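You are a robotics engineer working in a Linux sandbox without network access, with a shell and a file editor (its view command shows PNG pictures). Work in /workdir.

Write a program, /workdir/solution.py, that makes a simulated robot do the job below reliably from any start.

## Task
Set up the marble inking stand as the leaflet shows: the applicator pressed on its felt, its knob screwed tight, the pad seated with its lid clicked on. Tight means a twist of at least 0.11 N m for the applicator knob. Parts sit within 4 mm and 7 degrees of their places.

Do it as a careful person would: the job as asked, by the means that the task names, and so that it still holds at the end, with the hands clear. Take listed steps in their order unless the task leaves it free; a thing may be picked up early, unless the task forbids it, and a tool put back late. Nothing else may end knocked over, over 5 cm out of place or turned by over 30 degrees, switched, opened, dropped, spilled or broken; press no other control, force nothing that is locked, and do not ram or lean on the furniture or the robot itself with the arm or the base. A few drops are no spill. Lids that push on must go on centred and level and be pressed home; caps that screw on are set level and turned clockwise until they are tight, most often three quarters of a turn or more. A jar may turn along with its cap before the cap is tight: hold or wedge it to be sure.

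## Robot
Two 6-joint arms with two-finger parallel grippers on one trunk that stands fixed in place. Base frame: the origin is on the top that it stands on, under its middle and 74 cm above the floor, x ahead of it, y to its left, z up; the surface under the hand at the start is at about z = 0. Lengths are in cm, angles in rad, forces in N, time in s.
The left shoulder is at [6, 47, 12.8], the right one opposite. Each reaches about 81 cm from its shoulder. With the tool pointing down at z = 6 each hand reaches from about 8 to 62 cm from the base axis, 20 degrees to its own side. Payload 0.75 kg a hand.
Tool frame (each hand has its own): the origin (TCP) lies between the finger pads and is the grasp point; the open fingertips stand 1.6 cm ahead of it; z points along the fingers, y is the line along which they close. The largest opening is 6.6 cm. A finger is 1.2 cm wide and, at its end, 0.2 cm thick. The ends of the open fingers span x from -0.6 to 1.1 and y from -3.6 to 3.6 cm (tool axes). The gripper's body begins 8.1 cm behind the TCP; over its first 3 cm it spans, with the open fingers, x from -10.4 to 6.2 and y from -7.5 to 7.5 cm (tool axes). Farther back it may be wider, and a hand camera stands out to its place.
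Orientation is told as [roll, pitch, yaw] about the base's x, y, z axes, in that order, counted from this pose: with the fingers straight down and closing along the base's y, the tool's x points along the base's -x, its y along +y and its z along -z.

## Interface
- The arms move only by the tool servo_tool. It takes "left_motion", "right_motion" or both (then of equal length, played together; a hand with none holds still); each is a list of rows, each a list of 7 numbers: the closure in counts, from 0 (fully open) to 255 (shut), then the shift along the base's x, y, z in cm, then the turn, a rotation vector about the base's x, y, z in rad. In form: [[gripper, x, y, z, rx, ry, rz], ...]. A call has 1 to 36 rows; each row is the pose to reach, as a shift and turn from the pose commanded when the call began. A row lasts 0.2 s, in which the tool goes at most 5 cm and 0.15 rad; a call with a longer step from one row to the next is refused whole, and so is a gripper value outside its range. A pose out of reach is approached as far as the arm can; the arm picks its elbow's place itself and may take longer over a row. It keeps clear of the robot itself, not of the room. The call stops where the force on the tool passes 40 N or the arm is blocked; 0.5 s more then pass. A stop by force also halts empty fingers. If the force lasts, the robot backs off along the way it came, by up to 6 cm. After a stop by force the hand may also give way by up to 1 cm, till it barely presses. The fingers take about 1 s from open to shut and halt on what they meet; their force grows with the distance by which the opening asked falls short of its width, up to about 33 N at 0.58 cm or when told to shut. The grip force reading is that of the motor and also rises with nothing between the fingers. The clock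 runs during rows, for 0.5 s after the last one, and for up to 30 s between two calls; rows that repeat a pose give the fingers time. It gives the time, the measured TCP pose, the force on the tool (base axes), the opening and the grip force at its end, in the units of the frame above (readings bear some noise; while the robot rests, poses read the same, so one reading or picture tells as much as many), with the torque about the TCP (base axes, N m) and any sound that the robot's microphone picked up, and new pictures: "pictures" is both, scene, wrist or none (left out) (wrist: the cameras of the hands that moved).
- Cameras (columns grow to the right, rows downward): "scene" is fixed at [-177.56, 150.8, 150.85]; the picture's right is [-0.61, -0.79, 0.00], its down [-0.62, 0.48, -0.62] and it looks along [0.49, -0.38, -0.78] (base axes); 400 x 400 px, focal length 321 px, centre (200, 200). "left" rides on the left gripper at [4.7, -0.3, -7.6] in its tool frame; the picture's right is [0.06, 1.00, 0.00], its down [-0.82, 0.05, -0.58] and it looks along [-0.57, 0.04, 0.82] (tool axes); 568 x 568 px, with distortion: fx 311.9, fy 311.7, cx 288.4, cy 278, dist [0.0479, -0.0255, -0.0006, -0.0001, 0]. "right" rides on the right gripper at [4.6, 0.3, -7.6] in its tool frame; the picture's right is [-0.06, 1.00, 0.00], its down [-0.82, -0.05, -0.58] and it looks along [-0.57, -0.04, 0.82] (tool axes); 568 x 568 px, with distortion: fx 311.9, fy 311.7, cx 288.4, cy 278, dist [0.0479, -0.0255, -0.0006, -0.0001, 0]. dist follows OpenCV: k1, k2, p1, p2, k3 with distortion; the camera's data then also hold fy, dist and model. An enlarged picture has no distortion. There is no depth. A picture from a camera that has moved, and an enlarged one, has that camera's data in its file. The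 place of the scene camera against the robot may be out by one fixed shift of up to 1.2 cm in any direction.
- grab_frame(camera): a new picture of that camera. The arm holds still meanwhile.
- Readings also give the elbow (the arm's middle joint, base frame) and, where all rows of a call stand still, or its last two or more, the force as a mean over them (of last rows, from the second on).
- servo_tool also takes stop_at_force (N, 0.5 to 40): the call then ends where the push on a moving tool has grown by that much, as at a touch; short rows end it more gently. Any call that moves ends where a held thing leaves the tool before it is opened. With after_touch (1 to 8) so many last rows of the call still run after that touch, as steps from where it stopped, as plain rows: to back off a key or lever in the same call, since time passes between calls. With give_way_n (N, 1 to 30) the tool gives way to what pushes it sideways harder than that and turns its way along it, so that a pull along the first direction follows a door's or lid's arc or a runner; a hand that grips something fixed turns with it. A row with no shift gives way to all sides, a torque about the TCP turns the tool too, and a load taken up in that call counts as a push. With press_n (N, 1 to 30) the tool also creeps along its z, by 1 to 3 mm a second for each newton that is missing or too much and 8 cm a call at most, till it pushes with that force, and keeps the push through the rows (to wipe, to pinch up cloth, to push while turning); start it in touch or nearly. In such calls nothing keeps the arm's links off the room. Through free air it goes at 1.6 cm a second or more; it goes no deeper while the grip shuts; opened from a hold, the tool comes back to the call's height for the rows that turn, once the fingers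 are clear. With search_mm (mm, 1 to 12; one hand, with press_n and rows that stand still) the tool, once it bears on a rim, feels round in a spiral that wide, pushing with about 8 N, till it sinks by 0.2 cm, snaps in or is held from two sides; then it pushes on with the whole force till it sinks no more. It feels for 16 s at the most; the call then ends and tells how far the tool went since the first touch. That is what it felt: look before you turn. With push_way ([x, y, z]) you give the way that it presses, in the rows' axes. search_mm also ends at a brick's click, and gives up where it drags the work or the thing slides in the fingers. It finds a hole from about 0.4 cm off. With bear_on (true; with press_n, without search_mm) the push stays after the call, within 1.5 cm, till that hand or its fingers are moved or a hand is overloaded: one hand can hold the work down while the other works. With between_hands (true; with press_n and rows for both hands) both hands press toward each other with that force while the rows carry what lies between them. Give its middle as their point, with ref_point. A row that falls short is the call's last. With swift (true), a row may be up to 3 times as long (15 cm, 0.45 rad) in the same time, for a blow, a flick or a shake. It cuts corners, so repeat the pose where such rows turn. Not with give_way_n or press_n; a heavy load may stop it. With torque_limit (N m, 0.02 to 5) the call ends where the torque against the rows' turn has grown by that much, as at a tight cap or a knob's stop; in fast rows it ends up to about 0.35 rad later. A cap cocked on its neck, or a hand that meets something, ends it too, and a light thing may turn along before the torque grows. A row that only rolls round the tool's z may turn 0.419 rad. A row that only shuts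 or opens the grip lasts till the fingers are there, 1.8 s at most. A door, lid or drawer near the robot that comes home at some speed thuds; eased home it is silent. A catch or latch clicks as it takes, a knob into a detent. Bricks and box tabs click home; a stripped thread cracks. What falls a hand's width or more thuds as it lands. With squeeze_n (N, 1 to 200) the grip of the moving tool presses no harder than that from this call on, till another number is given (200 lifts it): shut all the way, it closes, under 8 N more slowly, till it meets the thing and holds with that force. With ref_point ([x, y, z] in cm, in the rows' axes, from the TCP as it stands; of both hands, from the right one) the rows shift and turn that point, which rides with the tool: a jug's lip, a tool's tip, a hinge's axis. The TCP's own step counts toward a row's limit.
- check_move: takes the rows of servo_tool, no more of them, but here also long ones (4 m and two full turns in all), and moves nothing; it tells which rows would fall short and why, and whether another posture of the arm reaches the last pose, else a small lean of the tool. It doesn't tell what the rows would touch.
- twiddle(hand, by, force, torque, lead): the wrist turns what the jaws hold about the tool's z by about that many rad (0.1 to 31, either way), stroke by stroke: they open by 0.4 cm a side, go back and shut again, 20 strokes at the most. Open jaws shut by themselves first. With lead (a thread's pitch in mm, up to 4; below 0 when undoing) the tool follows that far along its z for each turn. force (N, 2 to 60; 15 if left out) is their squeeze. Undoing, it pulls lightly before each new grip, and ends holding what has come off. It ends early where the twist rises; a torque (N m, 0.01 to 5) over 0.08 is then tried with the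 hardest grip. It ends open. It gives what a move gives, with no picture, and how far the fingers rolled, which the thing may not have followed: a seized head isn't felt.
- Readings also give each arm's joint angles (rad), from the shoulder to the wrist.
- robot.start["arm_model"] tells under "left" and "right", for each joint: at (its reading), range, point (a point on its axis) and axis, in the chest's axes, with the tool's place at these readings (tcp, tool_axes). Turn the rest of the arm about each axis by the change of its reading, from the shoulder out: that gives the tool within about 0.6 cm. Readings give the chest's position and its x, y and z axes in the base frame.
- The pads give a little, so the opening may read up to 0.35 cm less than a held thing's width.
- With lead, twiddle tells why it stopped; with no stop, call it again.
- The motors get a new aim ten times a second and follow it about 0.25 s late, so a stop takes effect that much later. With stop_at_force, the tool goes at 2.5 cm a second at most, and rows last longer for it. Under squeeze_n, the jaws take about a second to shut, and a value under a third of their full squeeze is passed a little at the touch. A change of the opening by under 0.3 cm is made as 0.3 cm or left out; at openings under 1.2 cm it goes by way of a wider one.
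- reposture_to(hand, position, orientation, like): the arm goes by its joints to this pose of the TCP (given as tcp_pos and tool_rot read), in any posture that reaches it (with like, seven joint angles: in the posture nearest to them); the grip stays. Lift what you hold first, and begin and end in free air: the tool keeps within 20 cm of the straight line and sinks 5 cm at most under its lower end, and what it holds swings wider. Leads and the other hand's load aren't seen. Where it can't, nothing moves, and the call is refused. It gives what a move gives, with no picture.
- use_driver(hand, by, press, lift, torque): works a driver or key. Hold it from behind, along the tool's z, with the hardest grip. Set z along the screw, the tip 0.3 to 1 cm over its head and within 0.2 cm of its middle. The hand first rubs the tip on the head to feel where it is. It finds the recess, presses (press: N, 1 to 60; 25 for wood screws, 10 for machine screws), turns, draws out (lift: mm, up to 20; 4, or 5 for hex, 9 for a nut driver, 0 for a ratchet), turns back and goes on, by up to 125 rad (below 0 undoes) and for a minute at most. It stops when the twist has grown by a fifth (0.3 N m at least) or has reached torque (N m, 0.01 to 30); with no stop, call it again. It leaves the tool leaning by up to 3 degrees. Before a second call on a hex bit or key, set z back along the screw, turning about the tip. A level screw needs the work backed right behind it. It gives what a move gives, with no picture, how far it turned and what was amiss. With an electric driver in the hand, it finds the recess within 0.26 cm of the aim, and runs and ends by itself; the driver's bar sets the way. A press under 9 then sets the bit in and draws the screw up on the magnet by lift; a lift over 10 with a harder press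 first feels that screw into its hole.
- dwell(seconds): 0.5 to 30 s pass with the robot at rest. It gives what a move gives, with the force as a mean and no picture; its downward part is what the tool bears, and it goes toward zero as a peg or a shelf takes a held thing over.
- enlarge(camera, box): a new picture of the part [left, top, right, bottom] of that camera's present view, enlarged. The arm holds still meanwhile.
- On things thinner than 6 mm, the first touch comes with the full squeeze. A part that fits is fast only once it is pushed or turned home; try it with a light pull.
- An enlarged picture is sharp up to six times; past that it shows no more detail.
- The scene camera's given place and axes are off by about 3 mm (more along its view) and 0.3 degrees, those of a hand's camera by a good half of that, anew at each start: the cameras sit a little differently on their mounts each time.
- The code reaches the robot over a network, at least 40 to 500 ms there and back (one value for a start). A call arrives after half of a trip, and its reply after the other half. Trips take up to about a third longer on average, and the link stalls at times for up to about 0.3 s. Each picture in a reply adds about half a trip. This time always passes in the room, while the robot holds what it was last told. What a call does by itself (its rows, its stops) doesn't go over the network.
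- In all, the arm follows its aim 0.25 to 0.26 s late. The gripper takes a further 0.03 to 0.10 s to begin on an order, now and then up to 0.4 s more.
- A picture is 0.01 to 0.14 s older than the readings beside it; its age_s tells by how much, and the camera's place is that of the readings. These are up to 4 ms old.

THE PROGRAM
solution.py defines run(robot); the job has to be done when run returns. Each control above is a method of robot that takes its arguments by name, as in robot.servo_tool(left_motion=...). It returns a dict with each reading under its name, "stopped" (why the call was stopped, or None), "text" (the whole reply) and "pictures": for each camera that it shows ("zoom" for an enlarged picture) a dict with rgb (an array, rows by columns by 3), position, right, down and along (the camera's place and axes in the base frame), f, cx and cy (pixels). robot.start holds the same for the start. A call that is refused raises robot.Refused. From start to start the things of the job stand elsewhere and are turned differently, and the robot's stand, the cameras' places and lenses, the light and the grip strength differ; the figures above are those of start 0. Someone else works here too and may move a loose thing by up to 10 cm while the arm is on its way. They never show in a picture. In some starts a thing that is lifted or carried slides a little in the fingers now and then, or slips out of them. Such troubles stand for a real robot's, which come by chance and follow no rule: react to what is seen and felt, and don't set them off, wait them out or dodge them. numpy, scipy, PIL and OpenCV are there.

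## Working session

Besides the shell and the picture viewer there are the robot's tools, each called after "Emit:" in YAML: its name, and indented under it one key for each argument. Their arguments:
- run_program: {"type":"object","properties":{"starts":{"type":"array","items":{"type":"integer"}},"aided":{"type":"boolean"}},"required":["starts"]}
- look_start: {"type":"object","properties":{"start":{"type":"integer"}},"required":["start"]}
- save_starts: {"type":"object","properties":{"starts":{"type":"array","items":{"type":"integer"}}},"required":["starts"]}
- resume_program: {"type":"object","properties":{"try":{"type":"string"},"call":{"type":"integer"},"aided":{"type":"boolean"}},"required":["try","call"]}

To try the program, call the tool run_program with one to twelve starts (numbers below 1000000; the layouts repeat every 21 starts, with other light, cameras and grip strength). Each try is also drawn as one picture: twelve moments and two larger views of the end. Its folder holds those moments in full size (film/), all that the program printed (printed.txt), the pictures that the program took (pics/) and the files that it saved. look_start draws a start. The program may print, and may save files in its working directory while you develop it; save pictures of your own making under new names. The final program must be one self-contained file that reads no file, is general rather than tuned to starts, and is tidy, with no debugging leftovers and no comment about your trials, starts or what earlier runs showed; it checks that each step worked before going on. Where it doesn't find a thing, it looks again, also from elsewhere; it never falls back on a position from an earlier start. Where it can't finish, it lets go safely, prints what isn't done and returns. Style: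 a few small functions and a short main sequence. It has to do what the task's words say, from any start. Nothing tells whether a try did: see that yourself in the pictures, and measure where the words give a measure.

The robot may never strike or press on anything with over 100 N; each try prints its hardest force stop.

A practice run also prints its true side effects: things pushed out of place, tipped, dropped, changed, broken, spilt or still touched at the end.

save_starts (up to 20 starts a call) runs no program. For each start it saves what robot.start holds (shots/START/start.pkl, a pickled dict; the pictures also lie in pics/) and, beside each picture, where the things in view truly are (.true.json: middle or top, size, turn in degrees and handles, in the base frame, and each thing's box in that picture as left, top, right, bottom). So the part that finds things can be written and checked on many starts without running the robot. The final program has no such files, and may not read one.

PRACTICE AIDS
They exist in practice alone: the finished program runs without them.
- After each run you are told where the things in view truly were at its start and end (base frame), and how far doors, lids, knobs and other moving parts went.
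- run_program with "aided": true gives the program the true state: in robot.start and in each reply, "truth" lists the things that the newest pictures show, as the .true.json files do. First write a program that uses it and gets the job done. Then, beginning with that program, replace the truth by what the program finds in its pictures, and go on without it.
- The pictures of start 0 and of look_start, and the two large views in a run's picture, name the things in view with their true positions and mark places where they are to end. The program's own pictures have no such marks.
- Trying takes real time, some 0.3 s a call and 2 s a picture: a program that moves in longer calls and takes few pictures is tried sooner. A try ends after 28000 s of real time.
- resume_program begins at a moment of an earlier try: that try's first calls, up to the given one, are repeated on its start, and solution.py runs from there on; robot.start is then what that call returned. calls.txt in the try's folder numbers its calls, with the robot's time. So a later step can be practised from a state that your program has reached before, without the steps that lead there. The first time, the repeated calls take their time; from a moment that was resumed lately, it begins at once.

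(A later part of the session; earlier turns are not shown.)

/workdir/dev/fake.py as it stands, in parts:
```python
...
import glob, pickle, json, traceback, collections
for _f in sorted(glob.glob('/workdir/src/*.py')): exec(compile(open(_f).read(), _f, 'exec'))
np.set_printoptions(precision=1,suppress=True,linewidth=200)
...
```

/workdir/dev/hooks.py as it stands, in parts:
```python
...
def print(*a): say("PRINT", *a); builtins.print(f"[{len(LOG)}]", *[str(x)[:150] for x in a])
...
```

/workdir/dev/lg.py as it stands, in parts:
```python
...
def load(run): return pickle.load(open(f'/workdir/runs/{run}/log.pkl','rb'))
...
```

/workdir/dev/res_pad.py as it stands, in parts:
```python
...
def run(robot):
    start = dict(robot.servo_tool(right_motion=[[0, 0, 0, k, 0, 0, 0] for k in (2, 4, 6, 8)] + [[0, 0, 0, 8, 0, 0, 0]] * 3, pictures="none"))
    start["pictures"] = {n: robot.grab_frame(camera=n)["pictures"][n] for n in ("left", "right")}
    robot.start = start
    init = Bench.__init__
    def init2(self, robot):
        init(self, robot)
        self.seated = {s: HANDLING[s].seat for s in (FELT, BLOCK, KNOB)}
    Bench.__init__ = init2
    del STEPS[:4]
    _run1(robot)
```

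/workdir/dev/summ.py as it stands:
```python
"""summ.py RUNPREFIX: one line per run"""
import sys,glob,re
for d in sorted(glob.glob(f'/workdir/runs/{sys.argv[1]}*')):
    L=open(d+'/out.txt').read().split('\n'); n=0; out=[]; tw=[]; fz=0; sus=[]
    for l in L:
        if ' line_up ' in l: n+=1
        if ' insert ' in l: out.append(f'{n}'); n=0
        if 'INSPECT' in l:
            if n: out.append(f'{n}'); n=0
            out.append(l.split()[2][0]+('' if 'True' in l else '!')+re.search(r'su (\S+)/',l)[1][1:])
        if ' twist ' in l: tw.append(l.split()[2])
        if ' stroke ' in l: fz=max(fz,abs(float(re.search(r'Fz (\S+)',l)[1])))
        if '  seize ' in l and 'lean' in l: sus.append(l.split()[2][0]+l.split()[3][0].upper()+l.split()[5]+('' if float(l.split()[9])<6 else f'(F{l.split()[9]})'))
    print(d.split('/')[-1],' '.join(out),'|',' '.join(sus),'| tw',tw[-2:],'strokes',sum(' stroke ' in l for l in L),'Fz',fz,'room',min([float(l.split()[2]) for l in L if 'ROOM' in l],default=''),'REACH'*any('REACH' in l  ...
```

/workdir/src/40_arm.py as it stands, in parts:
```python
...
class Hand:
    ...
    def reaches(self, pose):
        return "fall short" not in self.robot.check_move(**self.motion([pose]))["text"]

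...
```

```bash
cd /workdir && python3 dev/summ.py 086 | cut -c1-200; ls shots | head -30; ls shots/3 shots/3/pics 2>/dev/null; ls start0 start0/pics
```

```text
086_start525 3 f.00 5 b.86 4 b.88 4 p.92 3 l.98 | fL2 kL39 bL8(F6.7) kL2 pR4 pR6 lR1(F7.0) | tw ['0.186', '0.225'] strokes 9 Fz 11.7 room   real time 414 cpu 20 robot 742.8
086_start526 3 f.00 4 b.90 6 b.89 2 p.81 3 l.00 | fL2 kL15 kL36 bL4 kL3 pR6 lR2 | tw ['-0.01', '0.227'] strokes 9 Fz 10.6 room 0.2  real time 402 cpu 20 robot 692.8
086_start527 3 f.00 3 b.86 3 b.93 3 p.90 5 l.90 | fL3 kL6(F7.2) kL27 bL10 kR4(F7.0) pR12(F7.1) lR2 | tw ['0.196', '0.212'] strokes 9 Fz 11.2 room -0.3  real time 488 cpu 20 robot 855.3
086_start528 2 f.00 3 b.90 2 b.99 6 p.80 4 l.89 | fL1 kL16 kL27 bL18 kL1(F7.3) pR2 lR1 | tw ['0.211', '0.217'] strokes 9 Fz 10.3 room   real time 533 cpu 20 robot 854.3
086_start529 2 f.00 5 b.88 3 b.93 4 p.79 3 l.89 | fL1 kL15 bL2 kR4 pR2 lR9 | tw ['0.171', '0.211'] strokes 11 Fz 7.8 room   real time 378 cpu 18 robot 660.5
086_start530 3 f.00 6 b.85 4 b.91 5 p.79 6 l.89 | fL0 kL15 kL36 bL12 bL2 kR4 pR6(F6.3) lR15 | tw ['0.172', '0.236'] strokes 9 Fz 11.0 room 0.2  real time 501 cpu 24 robot 862.1
086_start531 4 f.00 3 b.88 3 b.98 5 p.83 2 l.99 | fL4 kL29 bL2 kL6 pR10(F6.6) lR12 lR11 | tw ['0.186', '0.207'] strokes 9 Fz 11.8 room   real time 428 cpu 21 robot 775.7
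086_start532 2 f.93 4 b.92 3 b.96 2 p.82 2 l.81 | fL1 kL32 kL36 bL1(F7.7) kR1(F6.0) pR4 lR12(F6.4) | tw ['0.172', '0.219'] strokes 13 Fz 8.2 room -0.4  real time 491 cpu 21 robot 867.8
086_start533 2 f.00 3 b.89 2 b.94 3 p.85 2 l.86 | fL0 kL31 bL2 kL2 pR1 lR7(F6.8) | tw ['0.182', '0.239'] strokes 12 Fz 7.3 room   real time 384 cpu 18 robot 669.4
086_start534 3 f.00 3 b.91 4 b.93 3 p.86 4 l.00 | fR2 kR27 bR3 bR3 kL5 pL10 lL11 | tw ['0.037', '0.213'] strokes 12 Fz 6.7 room   real time 454 cpu 21 robot 839.4
086_start535 2 f.00 6 b.93 3 b.91 2 p.86 2 l.00 | fL3 kL44 bL5 kL5 pR1(F8.6) lR2 | tw ['0.168', '0.244'] strokes 9 Fz 10.5 room   real time 379 cpu 17 robot 647.8
086_start536 2 f.96 3 b.90 2 b.96 3 p.89 3 l.00 | fL2 kL35 bL6 kR1 pR2 lR9 | tw ['0.162', '0.23'] strokes 9 Fz 10.9 room   real time 404 cpu 18 robot 697.3
0
1
10
11
12
13
14
15
16
17
18
19
2
3
4
5
6
7
8
9
shots/3:
pics
start.pkl

shots/3/pics:
000_left.json
000_left.png
000_left.true.json
000_right.json
000_right.png
000_right.true.json
000_scene.json
000_scene.png
000_scene.true.json
start0:
pics

start0/pics:
000_left.json
000_left.png
000_right.json
000_right.png
000_scene.json
000_scene.png
```

```bash
cd /workdir && python3 -c "
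import json
d=json.load(open('shots/3/pics/000_scene.true.json'))
print(json.dumps(d)[:2500])"
```

```text
{"time_s": 0.0, "things": [{"name": "marble inking stand", "centre": [20.2, -1.3, 1.1], "size": [17.6, 9.6, 2.1], "yaw": -129.0, "tilt": 0, "foot_top_z": [0.0, 2.1], "box": [56, 181, 82, 192]}, {"name": "applicator block", "centre": [28.4, 22.3, 2.0], "size": [5.6, 3.6, 3.0], "yaw": 107.0, "tilt": 22, "foot_top_z": [-0.1, 4.1]}, {"name": "small solvent pad", "centre": [12.3, -17.7, 2.0], "size": [7.6, 5.2, 2.3], "yaw": -74.0, "tilt": 0, "foot_top_z": [0.8, 3.1], "box": [79, 174, 86, 180]}, {"name": "applicator parts board", "centre": [16.6, 26.9, 0.8], "size": [20.0, 18.0, 1.6], "yaw": -73.0, "tilt": 0, "foot_top_z": [0.0, 1.6], "box": [53, 196, 68, 210]}, {"name": "craft foil roll", "centre": [68.0, -53.0, 7.5], "size": [6.2, 5.9, 15.0], "yaw": 90.0, "tilt": 0, "foot_top_z": [0.0, 15.0]}, {"name": "solvent pad board", "centre": [15.7, -27.6, 0.4], "size": [20.0, 18.0, 0.8], "yaw": -116.0, "tilt": 0, "foot_top_z": [0.0, 0.8], "box": [65, 169, 92, 180]}, {"name": "inking leaflet", "centre": [46.9, -7.8, 13.3], "size": [42.0, 19.3, 26.5], "yaw": -103.0, "tilt": 0, "foot_top_z": [0.0, 26.5], "box": [8, 149, 59, 197]}]}
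```

View /workdir/runs/086_start534/film.png

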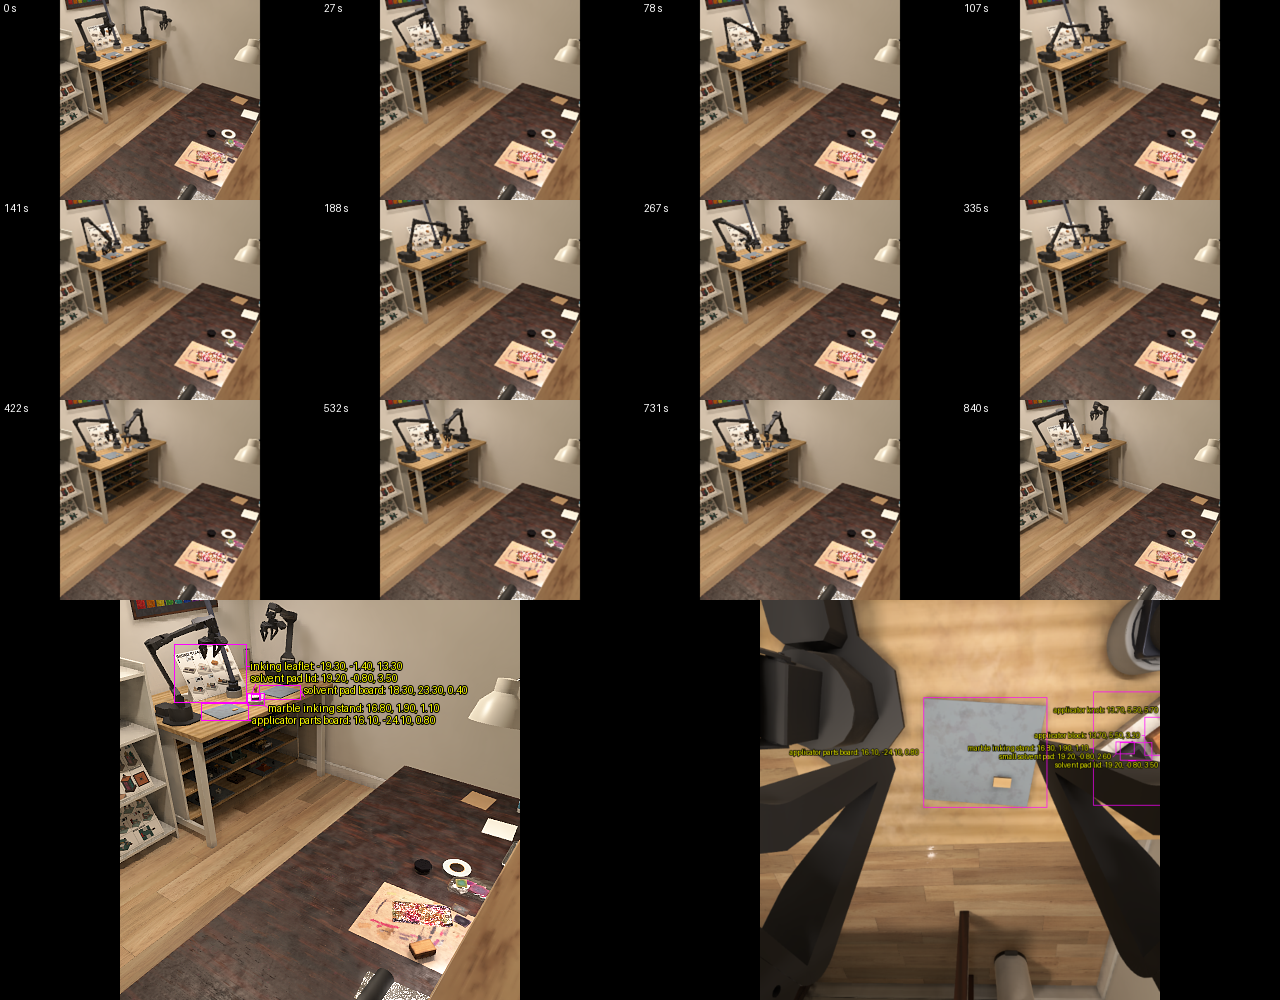

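Emit:
run_program:
  starts: [537,538,539,540,541,542,543,544,546,547,548,549]
  aided: true

```text
start 537: the program ran to its end; ended at 681 s after 291 calls; force stops 0; side effects: none; picture: runs/087_start537/film.png
truly, at the start (base frame, cm): marble inking stand middle [16.8, -2.8, 1.1], turned -90.0 degrees; applicator block middle [22.9, 12.6, 1.5], turned -151.0 degrees; small solvent pad middle [21.9, -20.2, 1.2], turned 151.0 degrees; solvent pad lid middle [-3.3, -21.9, 1.5], turned -19.0 degrees; inking leaflet middle [43.5, -4.7, 13.3], turned -99.0 degrees; applicator parts board middle [7.8, 19.9, 0.8], turned -95.0 degrees; blank tag carton middle [62.0, 43.0, 3.0], turned -98.0 degrees; solvent pad board middle [4.3, -26.6, 0.4], turned -92.0 degrees
truly, at the end (base frame, cm): marble inking stand middle [16.9, -2.7, 1.1], turned -90.0 degrees; applicator block middle [16.9, 2.0, 3.2], turned -92.0 degrees; small solvent pad middle [16.8, -6.3, 2.6], turned 90.0 degrees; applicator knob middle [16.9, 2.0, 5.7], turned -136.0 degrees; solvent pad lid middle [16.8, -6.3, 3.5], turned -90.0 degrees; applicator parts board middle [7.8, 19.9, 0.8], turned -95.0 degrees; solvent pad board middle [4.3, -26.6, 0.4], turned -92.0 degrees
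[291] The inking stand is set up.

start 538: the program ran to its end; ended at 756 s after 354 calls; force stops 0; side effects: none; picture: runs/087_start538/film.png
truly, at the start (base frame, cm): marble inking stand middle [20.8, 3.2, 1.1], turned -145.0 degrees; applicator block middle [27.8, 26.3, 2.3], turned -62.0 degrees; small solvent pad middle [2.0, -28.2, 2.0], turned -117.0 degrees; solvent pad lid middle [20.6, -15.8, 1.2], turned -178.0 degrees; applicator parts board middle [19.4, 24.7, 0.8], turned -87.0 degrees; craft foil roll middle [68.0, -53.0, 7.5], turned 90.0 degrees; inking leaflet middle [48.4, 5.7, 13.3], turned -108.0 degrees; solvent pad board middle [9.4, -23.7, 0.4], turned -112.0 degrees
truly, at the end (base frame, cm): marble inking stand middle [20.8, 3.2, 1.1], turned -145.0 degrees; white blending felt middle [24.7, 5.7, 1.6], turned -147.0 degrees; applicator block middle [24.7, 6.0, 3.2], turned -146.0 degrees; small solvent pad middle [17.9, 1.1, 2.6], turned 35.0 degrees; applicator knob middle [24.7, 6.0, 5.7], turned -136.0 degrees; solvent pad lid middle [17.9, 1.1, 3.5], turned -145.0 degrees; solvent pad board middle [9.4, -23.7, 0.4], turned -112.0 degrees; applicator parts board middle [19.4, 24.7, 0.8], turned -87.0 degrees
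[37] felt: the left arm was stopped: stopped in row 12 (left hand): the held thing left the tool; the commanded pose is now the measured one
[278] pad: the right arm was stopped: stopped in row 4 (right hand): the held thing left the tool; the commanded pose is now the measured one
[354] The inking stand is set up.

start 539: the program ran to its end; ended at 654 s after 302 calls; force stops 0; side effects: none; picture: runs/087_start539/film.png
truly, at the start (base frame, cm): marble inking stand middle [20.2, -1.1, 1.1], turned 3.0 degrees; applicator block middle [21.2, 17.3, 2.3], turned -122.0 degrees; small solvent pad middle [26.3, -35.9, 1.2], turned 78.0 degrees; applicator knob middle [20.6, 27.0, 2.2], turned -57.0 degrees; solvent pad lid middle [2.1, -18.8, 1.1], turned 116.0 degrees; craft foil roll middle [68.0, -53.0, 7.5], turned 90.0 degrees; inking leaflet middle [49.2, 11.6, 13.3], turned -93.0 degrees; applicator parts board middle [14.8, 25.4, 0.8], turned -86.0 degrees; solvent pad board middle [13.6, -23.8, 0.4], turned -100.0 degrees
truly, at the end (base frame, cm): marble inking stand middle [20.2, -1.1, 1.1], turned 3.0 degrees; white blending felt middle [15.4, -1.3, 1.6], turned 1.0 degrees; applicator block middle [15.5, -1.3, 3.2], turned 1.0 degrees; applicator knob middle [15.5, -1.3, 5.7], turned -12.0 degrees; solvent pad lid middle [23.7, -0.9, 3.5], turned -177.0 degrees; solvent pad board middle [13.6, -23.8, 0.4], turned -100.0 degrees; applicator parts board middle [14.8, 25.4, 0.8], turned -86.0 degrees
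[302] The inking stand is set up.

start 540: the program ran to its end; ended at 733 s after 308 calls; force stops 0; side effects: none; picture: runs/087_start540/film.png
truly, at the start (base frame, cm): marble inking stand middle [23.7, 0.4, 1.1], turned 84.0 degrees; applicator block middle [2.3, 22.2, 1.9], turned -17.0 degrees; small solvent pad middle [21.0, -26.0, 2.0], turned 179.0 degrees; applicator knob middle [18.3, 33.1, 2.2], turned 138.0 degrees; solvent pad lid middle [23.9, -17.4, 1.3], turned -176.0 degrees; craft foil roll middle [68.0, -53.0, 7.5], turned 90.0 degrees; applicator parts board middle [15.1, 24.2, 0.8], turned -111.0 degrees; inking leaflet middle [46.2, 7.5, 13.3], turned -87.0 degrees; solvent pad board middle [14.3, -24.7, 0.4], turned -112.0 degrees
truly, at the end (base frame, cm): marble inking stand middle [23.7, 0.4, 1.1], turned 84.0 degrees; applicator block middle [23.2, -4.2, 3.2], turned -98.0 degrees; applicator knob middle [23.2, -4.2, 5.7], turned -114.0 degrees; solvent pad lid middle [24.1, 4.0, 3.5], turned -96.0 degrees; applicator parts board middle [15.1, 24.2, 0.8], turned -111.0 degrees; solvent pad board middle [14.2, -24.7, 0.4], turned -112.0 degrees
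[308] The inking stand is set up.

start 541: the program ran to its end; ended at 803 s after 367 calls; force stops 0; side effects: none; picture: runs/087_start541/film.png
truly, at the start (base frame, cm): marble inking stand middle [22.3, -1.0, 1.1], turned 42.0 degrees; applicator block middle [12.4, 13.9, 2.0], turned 121.0 degrees; small solvent pad middle [2.4, -28.2, 1.2], turned -9.0 degrees; solvent pad lid middle [27.0, -19.0, 1.5], turned 28.0 degrees; inking leaflet middle [48.4, -4.6, 13.3], turned -79.0 degrees; solvent pad board middle [18.4, -23.9, 0.4], turned -96.0 degrees; applicator parts board middle [10.5, 25.9, 0.8], turned -96.0 degrees
truly, at the end (base frame, cm): marble inking stand middle [22.3, -1.3, 1.1], turned 41.0 degrees; applicator block middle [18.8, -4.4, 3.2], turned -141.0 degrees; applicator knob middle [18.8, -4.4, 5.7], turned 7.0 degrees; solvent pad lid middle [25.0, 1.1, 3.5], turned 41.0 degrees; applicator parts board middle [10.5, 25.9, 0.8], turned -96.0 degrees; solvent pad board middle [18.4, -23.9, 0.4], turned -96.0 degrees
[367] The inking stand is set up.

start 542: the program ran to its end; ended at 722 s after 326 calls; force stops 0; side effects: none; picture: runs/087_start542/film.png
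truly, at the start (base frame, cm): marble inking stand middle [18.3, -0.7, 1.1], turned -120.0 degrees; applicator block middle [4.2, 13.2, 1.5], turned -72.0 degrees; small solvent pad middle [3.9, -19.1, 1.7], turned 17.0 degrees; craft foil roll middle [68.0, -53.0, 7.5], turned 90.0 degrees; applicator parts board middle [15.0, 26.5, 0.8], turned -90.0 degrees; solvent pad board middle [14.4, -23.6, 0.4], turned -97.0 degrees; blank tag carton middle [67.0, 48.0, 3.0], turned -98.0 degrees
truly, at the end (base frame, cm): marble inking stand middle [18.3, -0.8, 1.1], turned -120.0 degrees; applicator block middle [20.6, 3.3, 3.2], turned 58.0 degrees; small solvent pad middle [16.4, -3.9, 2.6], turned -120.0 degrees; applicator knob middle [20.6, 3.3, 5.7], turned -119.0 degrees; solvent pad lid middle [16.4, -3.9, 3.5], turned -120.0 degrees; solvent pad board middle [14.4, -23.6, 0.4], turned -97.0 degrees; applicator parts board middle [15.0, 26.5, 0.8], turned -90.0 degrees
[302] lid: the lid does not sit in its place
[326] The inking stand is set up.

start 543: the program ran to its end; ended at 767 s after 340 calls; force stops 0; side effects: none; picture: runs/087_start543/film.png
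truly, at the start (base frame, cm): marble inking stand middle [18.8, 0.0, 1.1], turned 41.0 degrees; applicator block middle [1.5, 26.0, 1.5], turned 71.0 degrees; small solvent pad middle [10.6, -19.6, 2.0], turned 18.0 degrees; applicator knob middle [15.5, 35.8, 2.2], turned 48.0 degrees; solvent pad lid middle [28.1, -15.6, 0.7], turned 131.0 degrees; craft foil roll middle [68.0, -53.0, 7.5], turned 90.0 degrees; applicator parts board middle [18.7, 26.4, 0.8], turned -92.0 degrees; solvent pad board middle [17.8, -24.8, 0.4], turned -62.0 degrees; inking leaflet middle [47.2, 2.2, 13.3], turned -92.0 degrees
truly, at the end (base frame, cm): marble inking stand middle [18.8, 0.0, 1.1], turned 41.0 degrees; white blending felt middle [15.2, -3.0, 1.6], turned 40.0 degrees; applicator block middle [15.3, -3.0, 3.2], turned -140.0 degrees; small solvent pad middle [21.5, 2.5, 2.6], turned -139.0 degrees; applicator knob middle [15.3, -3.0, 5.7], turned -21.0 degrees; solvent pad lid middle [21.5, 2.5, 3.5], turned -139.0 degrees; applicator parts board middle [18.7, 26.4, 0.8], turned -92.0 degrees; solvent pad board middle [17.8, -24.8, 0.4], turned -62.0 degrees
[340] The inking stand is set up.

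start 544: the program ran to its end; ended at 844 s after 342 calls; force stops 0; side effects: none; picture: runs/087_start544/film.png
truly, at the start (base frame, cm): marble inking stand middle [21.8, 2.6, 1.1], turned -115.0 degrees; applicator block middle [4.1, 13.4, 1.9], turned -58.0 degrees; small solvent pad middle [27.2, -13.6, 1.2], turned -119.0 degrees; solvent pad lid middle [16.9, -21.3, 1.5], turned 159.0 degrees; craft foil roll middle [68.0, -53.0, 7.5], turned 90.0 degrees; applicator parts board middle [13.5, 25.6, 0.8], turned -89.0 degrees; inking leaflet middle [47.0, 10.5, 13.3], turned -95.0 degrees; solvent pad board middle [15.2, -24.9, 0.4], turned -120.0 degrees
truly, at the end (base frame, cm): marble inking stand middle [21.7, 2.6, 1.1], turned -114.0 degrees; white blending felt middle [23.5, 7.1, 1.6], turned -115.0 degrees; applicator block middle [23.7, 6.9, 3.2], turned 63.0 degrees; small solvent pad middle [20.2, -0.6, 2.6], turned -114.0 degrees; applicator knob middle [23.7, 6.9, 5.7], turned -24.0 degrees; solvent pad lid middle [20.2, -0.6, 3.5], turned -114.0 degrees; solvent pad board middle [15.2, -24.9, 0.4], turned -120.0 degrees; applicator parts board middle [13.6, 25.6, 0.8], turned -89.0 degrees
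[247] pad: the pad has moved
[262] pad: something is in the way of the fingers
[342] The inking stand is set up.

start 546: the program ran to its end; ended at 1141 s after 414 calls; force stops 0; side effects: none; picture: runs/087_start546/film.png
truly, at the start (base frame, cm): marble inking stand middle [20.6, 0.4, 1.1], turned 18.0 degrees; applicator block middle [27.2, 25.8, 2.3], turned -1.0 degrees; small solvent pad middle [26.5, -38.2, 1.2], turned 126.0 degrees; solvent pad lid middle [1.1, -17.6, 0.7], turned -177.0 degrees; craft foil roll middle [68.0, -53.0, 7.5], turned 90.0 degrees; solvent pad board middle [17.3, -23.3, 0.4], turned -76.0 degrees; applicator parts board middle [20.0, 24.1, 0.8], turned -76.0 degrees
truly, at the end (base frame, cm): marble inking stand middle [20.6, 0.3, 1.1], turned 18.0 degrees; applicator block middle [16.1, -1.1, 3.2], turned -164.0 degrees; small solvent pad middle [21.4, -41.7, 1.2], turned 126.0 degrees; applicator knob middle [16.1, -1.1, 5.7], turned -37.0 degrees; solvent pad lid middle [1.1, -17.6, 0.7], turned -177.0 degrees; solvent pad board middle [17.3, -23.3, 0.4], turned -76.0 degrees; applicator parts board middle [20.0, 24.1, 0.8], turned -76.0 degrees
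[235] pad: the pad has moved
[262] pad: the right arm fell short
[286] pad: the right arm fell short
[311] pad: the right arm fell short
[336] pad: the right arm fell short
[362] pad: the right arm fell short
[388] pad: the right arm fell short
[411] pad: the right arm fell short
[414] Not done: the pad seated in the large pocket, the lid clicked on

start 547: the program ran to its end; ended at 825 s after 349 calls; force stops 0; side effects: none; picture: runs/087_start547/film.png
truly, at the start (base frame, cm): marble inking stand middle [21.2, 0.2, 1.1], turned -90.0 degrees; applicator block middle [2.0, 23.7, 1.5], turned -114.0 degrees; small solvent pad middle [5.1, -19.2, 1.9], turned 155.0 degrees; solvent pad lid middle [21.4, -22.0, 1.5], turned -151.0 degrees; craft foil roll middle [68.0, -53.0, 7.5], turned 90.0 degrees; solvent pad board middle [13.4, -27.0, 0.4], turned -98.0 degrees; applicator parts board middle [17.5, 21.0, 0.8], turned -89.0 degrees
truly, at the end (base frame, cm): marble inking stand middle [21.2, 0.2, 1.1], turned -90.0 degrees; applicator block middle [21.2, 4.8, 3.2], turned -92.0 degrees; applicator knob middle [21.2, 4.8, 5.7], turned -144.0 degrees; solvent pad lid middle [21.2, -3.4, 3.5], turned -90.0 degrees; solvent pad board middle [13.4, -27.0, 0.4], turned -98.0 degrees; applicator parts board middle [17.5, 21.0, 0.8], turned -89.0 degrees
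[268] pad: the right arm was stopped: stopped in row 4 (right hand): the held thing left the tool; the commanded pose is now the measured one
[349] The inking stand is set up.

start 548: the program ran to its end; ended at 765 s after 357 calls; force stops 0; side effects: none; picture: runs/087_start548/film.png
truly, at the start (base frame, cm): marble inking stand middle [20.0, -4.2, 1.1], turned -148.0 degrees; applicator block middle [25.6, 15.3, 2.1], turned 161.0 degrees; craft foil roll middle [68.0, -53.0, 7.5], turned 90.0 degrees; applicator parts board middle [15.9, 25.7, 0.8], turned -86.0 degrees; solvent pad board middle [15.6, -25.9, 0.4], turned -94.0 degrees; inking leaflet middle [48.9, -6.0, 13.3], turned -110.0 degrees; blank tag carton middle [67.0, 48.0, 3.0], turned -98.0 degrees
truly, at the end (base frame, cm): marble inking stand middle [20.0, -4.2, 1.1], turned -148.0 degrees; white blending felt middle [24.1, -1.7, 1.6], turned -150.0 degrees; applicator block middle [24.0, -1.7, 3.2], turned 29.0 degrees; small solvent pad middle [16.9, -6.0, 2.6], turned -148.0 degrees; applicator knob middle [24.0, -1.7, 5.7], turned 166.0 degrees; solvent pad lid middle [16.9, -6.0, 3.5], turned -149.0 degrees; applicator parts board middle [15.9, 25.7, 0.8], turned -86.0 degrees; solvent pad board middle [15.6, -25.9, 0.4], turned -94.0 degrees
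[357] The inking stand is set up.

start 549: the program ran to its end; ended at 706 s after 310 calls; force stops 0; side effects: none; picture: runs/087_start549/film.png
truly, at the start (base frame, cm): marble inking stand middle [20.2, -1.3, 1.1], turned -129.0 degrees; applicator block middle [28.4, 22.3, 2.0], turned 107.0 degrees; small solvent pad middle [12.3, -17.7, 2.0], turned -74.0 degrees; solvent pad lid middle [22.8, -31.9, 1.5], turned 122.0 degrees; craft foil roll middle [68.0, -53.0, 7.5], turned 90.0 degrees; solvent pad board middle [15.7, -27.6, 0.4], turned -116.0 degrees; applicator parts board middle [16.6, 26.9, 0.8], turned -73.0 degrees; inking leaflet middle [46.9, -7.8, 13.3], turned -103.0 degrees
truly, at the end (base frame, cm): marble inking stand middle [20.2, -1.3, 1.1], turned -129.0 degrees; applicator block middle [23.1, 2.3, 3.2], turned -131.0 degrees; small solvent pad middle [17.9, -4.1, 2.6], turned -129.0 degrees; applicator knob middle [23.1, 2.3, 5.7], turned 73.0 degrees; solvent pad lid middle [17.9, -4.1, 3.5], turned 51.0 degrees; applicator parts board middle [16.6, 26.9, 0.8], turned -73.0 degrees; solvent pad board middle [15.7, -27.6, 0.4], turned -116.0 degrees
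[47] knob: the knob has moved
[310] The inking stand is set up.
```

```bash
cd /workdir; awk -F'[][]' '$2>=228 && $2<=288' runs/087_start546/out.txt | cut -c1-230 | head -70
```

```text
[228]   locate pad 4 [ 26.9 -37.9  -0. ] lean 5 su 0.87/1.00 [([26.5, -38.2, 1.2], 0)]
[228]   LOCATED pad (array([ 26.9, -37.9,  -0. ]), 5) ([26.5, -38.2, 1.2], 0)
[232]    take pad moved [-0.6  1.3  0.2  0.9  0.7  0.1] su 0.84/1.00 at [ 2.   0.9 99. ]
[235]    take pad moved [10.8 14.8 -6.4  0.7 -0.  -0.1] su 0.24/1.00 at [ 10.9 -14.7  66.8]
[235]   seize pad right lean 4 w 6.59 Fz 2.2 None
[235] PRINT pad: the pad has moved
[238] stand right [20.5  1.1 -0.2  0.  -0.   0.3] 0.87/0.89
[241]   locate pad 4 [ 21.7 -41.6   0.9] lean 46 su 0.71/0.87 [([21.4, -41.7, 1.2], 0)]
[241]   locate pad 13 [ 21.5 -41.6  -0.7] lean 3 su 0.84/0.84 [([21.4, -41.7, 1.2], 0)]
[243]   locate pad 4 [ 21.8 -41.6  -0.1] lean 5 su 0.79/1.00 [([21.4, -41.7, 1.2], 0)]
[243]   LOCATED pad (array([ 21.8, -41.6,  -0.1]), 5) ([21.4, -41.7, 1.2], 0)
[245]    ROOM -1.2 seize close_in
[247]    ROOM -1.2 seize close_in
[257]    take pad moved [ 1.5  0.1  0.7 -1.3 -2.7 -0.1] su 0.86/1.00 at [ 0.2 -0.3 93.1]
[258]    ROOM -0.4 seize close_in
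[258]   REACH w 7 (row 7: the arm would meet the robot's body; short by 0.4 cm and 0.0 rad)
[260]    take pad moved [-0.3  0.9 -0.1  0.9 -0.4  0.1] su 0.88/1.00 at [ 0.2 -0.6 80.7]
[260]    ROOM -1.6 seize close_in
[260]   REACH w 1 (row 1: the arm would meet the robot's body; short by 0.4 cm and 0.017 rad)
[262]   seize pad right lean 4 w 6.59 Fz -1.9 None
[262] PRINT pad: the right arm fell short
[265] stand right [20.5  1.1 -0.2  0.  -0.   0.3] 0.87/0.89
[268]   locate pad 4 [ 21.8 -41.5   0. ] lean 4 su 0.85/1.00 [([21.4, -41.7, 1.2], 0)]
[268]   LOCATED pad (array([ 21.8, -41.5,   0. ]), 4) ([21.4, -41.7, 1.2], 0)
[268]    ROOM -0.0 seize close_in
[270]    ROOM -0.0 seize close_in
[278]    ROOM -0.2 seize close_in
[281]    ROOM -0.2 seize close_in
[283]    take pad moved [-1.7 -0.2 -0.2 -0.3 -0.2  0.3] su 0.87/1.00 at [ 1.3 -1.  94.8]
[284]    ROOM -0.6 seize close_in
[284]   REACH w 6 (row 6: the arm would meet the robot's body; short by 0.5 cm and 0.0 rad)
[286]   seize pad right lean 9 w 6.59 Fz -0.8 None
[286] PRINT pad: the right arm fell short
```

```bash
cd /workdir && cat dev/hooks.py | head -120
```

```text
# ---------------------------------------------------------------- DEV HOOKS
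import pickle, traceback, builtins, time
np.set_printoptions(precision=2, suppress=True, linewidth=200)
LOG, EVENTS, OUT, T0, WATCHDOG = [], [], open("out.txt", "w"), time.time(), 1500
def say(*a): builtins.print(f"[{len(LOG)}]", *a, file=OUT, flush=True)
def print(*a): say("PRINT", *a); builtins.print(f"[{len(LOG)}]", *[str(x)[:150] for x in a])
class Spy:
    def __init__(s, robot): s.robot, s.start, s.Refused, s.n = robot, robot.start, robot.Refused, 0; s.last_truth = []; s.t = s.slow = 0
    def __getattr__(s, name):
        def call(**kw):
            if time.time() - T0 > WATCHDOG: raise KeyboardInterrupt("watchdog")
            t = time.time(); r = getattr(s.robot, name)(**kw); s.n += 1; wall = time.time() - t
            if wall > 15 and wall > 10 * (r.get("t", 0) - s.t): say("  SLOW", name, round(wall)); s.slow += 1
            s.t = r.get("t", s.t)
            if s.slow >= 3: raise KeyboardInterrupt("slow simulator")
            if "out of reach" in r.get("text", ""): say("  REACH", r["text"][r["text"].index("out of reach"):][50:150].split("\n")[0])
            if r.get('pictures') and 'truth' in r: s.last_truth = r['truth']
            LOG.append({"wall": wall, "call": name, "n": s.n, "args": kw, **{k: v for k, v in r.items() if k != "pictures"}})
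            if r.get('heard') or r.get('stopped'): say("  HEARD", r.get('heard'), "STOP", r.get('stopped'))
            return r
        return call
def _truth(hand, shape):
    for t in hand.robot.last_truth:
        if shape.name == t["name"].split()[-1]: return t
def _rel(hand, shape):
    t, s = _truth(hand, shape), _truth(hand, STAND)
    if not t or not s: return None
    p = (turn(z=-math.radians(s['yaw']))[:3, :3] @ (np.array(t['centre']) - [*s['centre'][:2], 0]))
    p[2] -= t['size'][2] / 2
    return np.r_[(p - HANDLING[shape].seat[:3, 3]) * 10, (t['yaw'] - s['yaw'] + 90) % 180 - 90, t['tilt']]
MM = np.array([10, 10, 10, 57.3, 57.3, 57.3])
def f1(a): return None if a is None else np.round(a, 1)
_look = Hand.look
def _spy_look(self):
    p = _look(self); p.n = self.robot.n
    LOG[-1].update(pic=dict(jpg=cv2.imencode('.jpg', p.rgb, [cv2.IMWRITE_JPEG_QUALITY, 97, cv2.IMWRITE_JPEG_SAMPLING_FACTOR, cv2.IMWRITE_JPEG_SAMPLING_FACTOR_444])[1], lens=p.lens, tool=p.tool, camera=p.camera, table=p.table, width=self.width), fits=[], side=self.name,
                   by=traceback.extract_stack(limit=3)[1].name, load=self.load and self.load.name, held=self.held)
    p.entry = LOG[-1]; self.last_picture = p
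    return p
Hand.look = _spy_look
def _log_fit(fn, label):
    def wrapped(picture, shape, guess, spread, *a, **k):
        r = f = fn(picture, shape, guess, spread, *a, **k)
        if label == "find": f = best_fit(r)
        by = traceback.extract_stack(limit=2)[0].name
        if hasattr(picture, "entry") and shape.name != "fingers" and by not in ("refit", "find", "<listcomp>"):
            picture.entry["fits"].append((shape.name, guess, spread, f.pose, f.support, f.shown, by, [(s.name, p) for s, p in a[0]] if a and label != 'find' else []))
            if by == "close_in": say("   take", shape.name, "moved", f1(as_step(between(guess, f.pose)) * MM), f"su {f.support:.2f}/{f.shown:.2f}", "at", f1(between(picture.tool, f.pose)[:3, 3] * 10))
            if by == "locate": say("  locate", shape.name, spread, f1(middle(shape, f.pose)), "lean", round(math.degrees(lean(f.pose))), f"su {f.support:.2f}/{f.shown:.2f}", [(t['centre'], t['tilt']) for t in picture.entry.get('truth', []) if t['name'].split()[-1] == shape.name])
        return r
    return wrapped
fit, refit, find = _log_fit(fit, 'fit'), _log_fit(refit, 'refit'), _log_fit(find, 'find')
def _last(hand, name):
    return max((f for f in hand.last_picture.entry['fits'] if f[0] == name), key=lambda f: f[4] * f[5], default=None)
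def _wrap(name):
    def deco(after):
        fn = globals()[name]
        def wrapped(*a, **k):
            r = None
            try:
                r = fn(*a, **k); return r
            finally:
                try: after(r, *a, **k)
                except Exception as e: say("hook", name, repr(e))
        globals()[name] = wrapped
    return deco
@_wrap('miss_of')
def _(r, bench, hand, goal, cm=0):
    s = _last(hand, 'stand'); shape = hand.load; by = traceback.extract_stack(limit=3)[0].name
    est = as_step(between(hand.stand @ HANDLING[shape].seat, hand.last_picture.tool @ hand.held)) * MM
    tr = _rel(hand, shape)
    EVENTS.append(dict(kind=by, n=len(LOG), shape=shape.name, est=est, truth=tr, tool=between(hand.stand, hand.last_picture.tool), support=s[4]))
    say("  ", by, f1(None if r is None else r * MM), f"st {s[4]:.2f}/{s[5]:.2f}", "est", f1(est[:3]), "true", f1(tr), "Fz", hand.push)
@_wrap('check_hold')
def _(r, hand, cm):
    s = _last(hand, hand.load.name); d = as_step(between(s[1], s[3])) * MM
    if cm > 0.25 or abs(d[:3]).max() > 1 or abs(d[3:]).max() > 2 or s[4] < 0.7: say("   hold", hand.load.name, f1(d), f"su {s[4]:.2f}/{s[5]:.2f}", "w", hand.width, "tips", f1(between(hand.held, FINGERTIP)[:3, 3] * 10))
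@_wrap('study_stand')
def _(r, bench, hand):
    s = _last(hand, 'stand'); say("stand", hand.name, hand.stand is not None and f1(as_step(hand.stand)), s and f"{s[4]:.2f}/{s[5]:.2f}")
@_wrap('seat_taken')
def _(r, bench, hand, picture, shape):
    s = max((f for f in picture.entry['fits'] if f[0] == shape.name), key=lambda f: f[4])
    est = as_step(between(hand.stand @ HANDLING[shape].seat, s[3])) * MM
    tr = _rel(hand, shape)
    EVENTS.append(dict(kind='inspect', n=len(LOG), shape=shape.name, est=est, truth=tr, tool=between(hand.stand, picture.tool), support=s[4]))
    say("INSPECT", shape.name, r is not None, f1(est[:3]), "tilt", round(math.degrees(lean(between(hand.stand, s[3]))), 1), f"su {s[4]:.2f}/{s[5]:.2f}", "true", f1(tr))
@_wrap('press')
def _(r, bench, hand, shape):
    say("  press", shape.name, hand.reading[hand.name + "_wrist_force"], hand.sounds)
@_wrap('seize')
def _(r, bench, hand, shape, *a):
    say("  seize", shape.name, hand.name, "lean", round(math.degrees(lean(hand.pose @ DOWN))), "w", hand.width, "Fz", hand.push, hand.load and f1(between(hand.held, FINGERTIP)[:3, 3] * 10))
@_wrap('locate')
def _(r, bench, hand, shape):
    t = _truth(hand, shape)
    say("  LOCATED", shape.name, r is not None and (f1(middle(shape, r)), round(math.degrees(lean(r)))), t and (t['centre'], t['tilt']))
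@_wrap('steady_twist')
def _(r, hand): say("   twist", round(r, 3), "q7", round(joints_for(hand.side, hand.pose)[5], 2))
@_wrap('survey')
def _(r, bench): say("survey", {s.name: f1(p[:2, 3]).tolist() for s, p in bench.known.items()})
_follow = Hand.follow
def _spy_follow(self, poses, **options):
    room = min(clearance(self.side, p) for p in poses)
    if room < 0.3: say("   ROOM", round(room, 1), traceback.extract_stack(limit=4)[0].name, traceback.extract_stack(limit=4)[1].name)
    _follow(self, poses, **options)
    if 'torque_limit' in options: say("   stroke", len(poses), "Mz", round(self.twist, 2), "Fz", self.push, "w", self.width, "at", f1(between(self.stand @ HANDLING[KNOB].seat, self.pose)[:3, 3] * 10))
Hand.follow = _spy_follow
_run = run
def run(robot):
    t0 = time.time()
    try:
        _run(Spy(robot))
    except BaseException:
        say(traceback.format_exc()); builtins.print(traceback.format_exc().strip().split("\n")[-1][:200])
    finally:
        say("real time", round(time.time() - t0), "cpu", round(time.process_time()), "robot", LOG and next((e["t"] for e in LOG[::-1] if "t" in e), 0))
        pickle.dump(LOG, open("log.pkl", "wb")); pickle.dump(EVENTS, open("events.pkl", "wb"))
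```

```bash
cd /workdir && cat > /tmp/c.py <<'E'
import pickle,sys,numpy as np,glob,math
exec(''.join(open(f).read() for f in sorted(glob.glob('/workdir/src/*.py'))))
np.set_printoptions(precision=2,suppress=True,linewidth=200)
L=pickle.load(open('runs/087_start546/log.pkl','rb'))
for e in L[243:290]:
    t=e['text']
    if e['call']=='check_move': print(e['n'],'CHK',t[:260].replace('\n',' '))
    elif e['call']=='servo_tool' and 'right_tcp_pos' in e:
        print(e['n'],e['right_tcp_pos'],e['right_tool_rot'],np.round(e['right_joint angles'],2),e['right_elbow'], t[t.index('out of reach'):][40:140].replace('\n',' ') if 'out of reach' in t else '')
E
python3 /tmp/c.py | cut -c1-290; python3 dev/show.py 087_start546 243 260 size=450 cols=2 >/dev/null
```

```text
244 [22.87, -44.37, 13.22] [0.049, 0.241, -0.922] [-0.09 -0.51  0.    2.4   0.21  1.39  0.78] [-3.51, -46.11, 41.89] 
245 CHK right hand would fall short: row 1 (row 1: the arm would meet the robot's body; short by 2.7 cm and 0.0 rad; no clear posture reaches the last pose from here; it does with the tool turned by [-0.157, 0.209, 0.07] rad about the base axes)
246 [24.13, -45.87, 12.67] [0.052, 0.391, -0.92] [-0.25 -0.36  0.    2.34  0.28  1.45  0.61] [1.19, -45.8, 43.0] 
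247 CHK right hand would fall short: row 1 (row 1: the arm would meet the robot's body; short by 1.2 cm and 0.0 rad; no clear posture reaches the last pose from here; it does with the tool turned by [-0.14, 0.192, 0.105] rad about the base axes)
248 [21.9, -42.87, 13.67] [-0.035, -0.091, 2.206] [ 0.14 -0.62  0.    2.43  0.1   1.35 -2.09] [-6.5, -48.69, 40.7] 
249 CHK right hand would fall short: row 1 (row 1: the arm would meet the robot's body; short by 4.0 cm and 0.0 rad; no clear posture reaches the last pose from here; it does with the tool turned by [-0.157, 0.209, 0.017] rad about the base axes)
250 [21.85, -42.87, 13.64] [0.047, 0.093, -0.93] [ 0.13 -0.63  0.    2.44  0.11  1.34  1.04] [-6.69, -48.61, 40.61] 
251 CHK right hand would fall short: row 1 (row 1: the arm would meet the robot's body; short by 4.2 cm and 0.0 rad; no clear posture reaches the last pose from here; it does with the tool turned by [0.035, 0.262, 0.035] rad about the base axes)
252 [20.74, -41.22, 13.65] [-0.037, 0.057, 2.191] [ 0.44 -0.69  0.    2.47 -0.05  1.32 -1.74] [-7.09, -53.09, 39.71] 
253 CHK right hand would fall short: row 1 (row 1: the arm would meet the robot's body; short by 5.1 cm and 0.0 rad; no clear posture reaches the last pose from here; it does with the tool turned by [-0.314, 0.419, -0.035] rad about the base axes)
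254 [20.7, -41.29, 13.68] [0.042, -0.059, -0.946] [ 0.43 -0.7   0.    2.47 -0.05  1.32  1.39] [-7.4, -53.2, 39.62] 
255 CHK right hand would fall short: row 1 (row 1: the arm would meet the robot's body; short by 5.4 cm and 0.0 rad; no clear posture reaches the last pose from here; it does with the tool turned by [-0.314, 0.419, -0.035] rad about the base axes)
256 [21.06, -41.33, 9.26] [0.049, -0.059, -0.946] [ 0.42 -0.63  0.    2.59 -0.05  1.12  1.38] [-5.81, -52.31, 40.48] 
258 [21.04, -41.35, 9.23] [0.049, -0.059, -0.946] [ 0.42 -0.63  0.    2.59 -0.05  1.12  1.38] [-5.81, -52.31, 40.48] 
259 [21.19, -41.78, 8.05] [0.07, -0.016, -0.944] [ 0.32 -0.62  0.    2.63  0.01  1.06  1.26] [-5.9, -50.99, 40.69] rm can: row 7 (row 7: the arm would meet the robot's body; short by 0.4 cm and 0.0 rad) right joints
261 [21.14, -41.8, 7.92] [0.07, -0.016, -0.944] [ 0.32 -0.62  0.    2.63  0.01  1.06  1.26] [-5.8, -51.0, 40.69] rm can: row 1 (row 1: the arm would meet the robot's body; short by 0.4 cm and 0.017 rad) right join
262 [23.95, -38.8, 9.6] [0.065, -0.011, -0.946] [ 0.43 -0.49  0.    2.49  0.    1.07  1.37] [-1.99, -50.61, 42.11] 
263 [27.13, -9.91, 16.79] [0.004, 0.004, 1.187] [ 1.05  0.24  0.    1.45  0.    1.45 -0.14] [12.51, -35.7, 40.51] 
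264 [20.94, -0.5, 14.35] [0.014, 0.014, 1.882] [ 1.26  0.49  0.    1.16  0.    1.52 -0.62] [11.91, -28.62, 36.51] 
266 [26.06, -32.1, 16.9] [-0.012, 0.014, -0.213] [ 0.64 -0.33  0.    2.11  0.    1.38  0.85] [2.81, -49.39, 43.09] 
267 [20.85, -40.22, 12.95] [-0.014, 0.007, -0.941] [ 0.42 -0.61  0.    2.45  0.    1.32  1.36] [-5.19, -52.08, 40.79] 
269 [23.17, -45.02, 12.97] [0.061, 0.311, -0.923] [-0.18 -0.46  0.    2.38  0.26  1.41  0.69] [-1.81, -45.62, 42.3] 
270 CHK right hand would fall short: row 1 (row 1: the arm would meet the robot's body; short by 2.2 cm and 0.0 rad; no clear posture reaches the last pose from here; it does with the tool turned by [-0.157, 0.192, 0.087] rad about the base axes)
271 [22.32, -43.57, 13.59] [0.063, 0.168, -0.934] [ 0.   -0.59  0.    2.42  0.18  1.36  0.9 ] [-5.71, -47.01, 41.12] 
272 CHK right hand would fall short: row 1 (row 1: the arm would meet the robot's body; short by 3.6 cm and 0.0 rad; no clear posture reaches the last pose from here; it does with the tool turned by [-0.157, 0.209, 0.035] rad about the base axes)
273 [21.09, -42.02, 13.75] [0.062, 0.014, -0.946] [ 0.28 -0.69  0.    2.46  0.04  1.32  1.22] [-8.09, -50.99, 39.71] 
274 CHK right hand would fall short: row 1 (row 1: the arm would meet the robot's body; short by 4.9 cm and 0.0 rad; no clear posture reaches the last pose from here; it does with the tool turned by [-0.314, 0.419, 0.0] rad about the base axes)
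275 [22.07, -43.6, 13.47] [-0.054, -0.157, 2.204] [ 0.02 -0.6   0.    2.43  0.16  1.36 -2.22] [-5.91, -47.2, 40.99] 
276 CHK right hand would fall short: row 1 (row 1: the arm would meet the robot's body; short by 3.6 cm and 0.0 rad; no clear posture reaches the last pose from here; it does with the tool turned by [-0.157, 0.209, 0.035] rad about the base axes)
277 [21.13, -42.0, 13.78] [-0.056, -0.012, 2.199] [ 0.28 -0.69  0.    2.46  0.03  1.32 -1.92] [-7.89, -51.02, 39.81] 
278 CHK right hand would fall short: row 1 (row 1: the arm would meet the robot's body; short by 4.7 cm and 0.0 rad; no clear posture reaches the last pose from here; it does with the tool turned by [-0.314, 0.419, 0.0] rad about the base axes)
279 [27.34, -34.19, 21.61] [-0.01, 0.016, -0.239] [ 0.54 -0.35  0.    1.97  0.    1.54  0.78] [1.9, -49.4, 43.0] 
280 [19.9, -40.32, 13.76] [0.061, -0.138, -0.951] [ 0.63 -0.73  0.    2.49 -0.14  1.32  1.6 ] [-6.51, -56.1, 39.2] 
281 CHK right hand would fall short: row 1 (row 1: the arm would meet the robot's body; short by 6.0 cm and 0.0 rad; no clear posture reaches the last pose from here; it does with the tool turned by [-0.297, 0.419, -0.07] rad about the base axes)
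282 [20.53, -40.73, 9.42] [0.066, -0.138, -0.951] [ 0.58 -0.66  0.    2.61 -0.15  1.13  1.58] [-5.51, -54.51, 40.1] 
284 [20.52, -40.74, 9.39] [0.066, -0.138, -0.951] [ 0.58 -0.66  0.    2.61 -0.15  1.13  1.58] [-5.51, -54.51, 40.1] 
285 [20.59, -40.69, 8.68] [0.066, -0.148, -0.951] [ 0.59 -0.64  0.    2.63 -0.16  1.09  1.61] [-4.99, -54.39, 40.4] rm can: row 6 (row 6: the arm would meet the robot's body; short by 0.5 cm and 0.0 rad) right joints
286 [23.39, -40.86, 10.28] [0.061, -0.15, -0.951] [ 0.49 -0.57  0.    2.52 -0.16  1.11  1.5 ] [-3.79, -52.29, 41.3] 
287 [28.33, -11.26, 18.25] [0.042, -0.035, -1.169] [ 1.04  0.21  0.    1.46 -0.05  1.47  2.21] [12.1, -36.7, 40.9] 
288 [20.29, 2.26, 14.17] [-0.005, -0.021, -1.258] [ 1.29  0.59  0.    0.98 -0.01  1.58  2.55] [12.0, -26.11, 34.4] 
290 [31.33, -23.9, 18.35] [-0.002, 0.021, 0.604] [ 0.74 -0.03  0.    1.76  0.    1.44  0.13] [9.77, -43.61, 42.98] 
```

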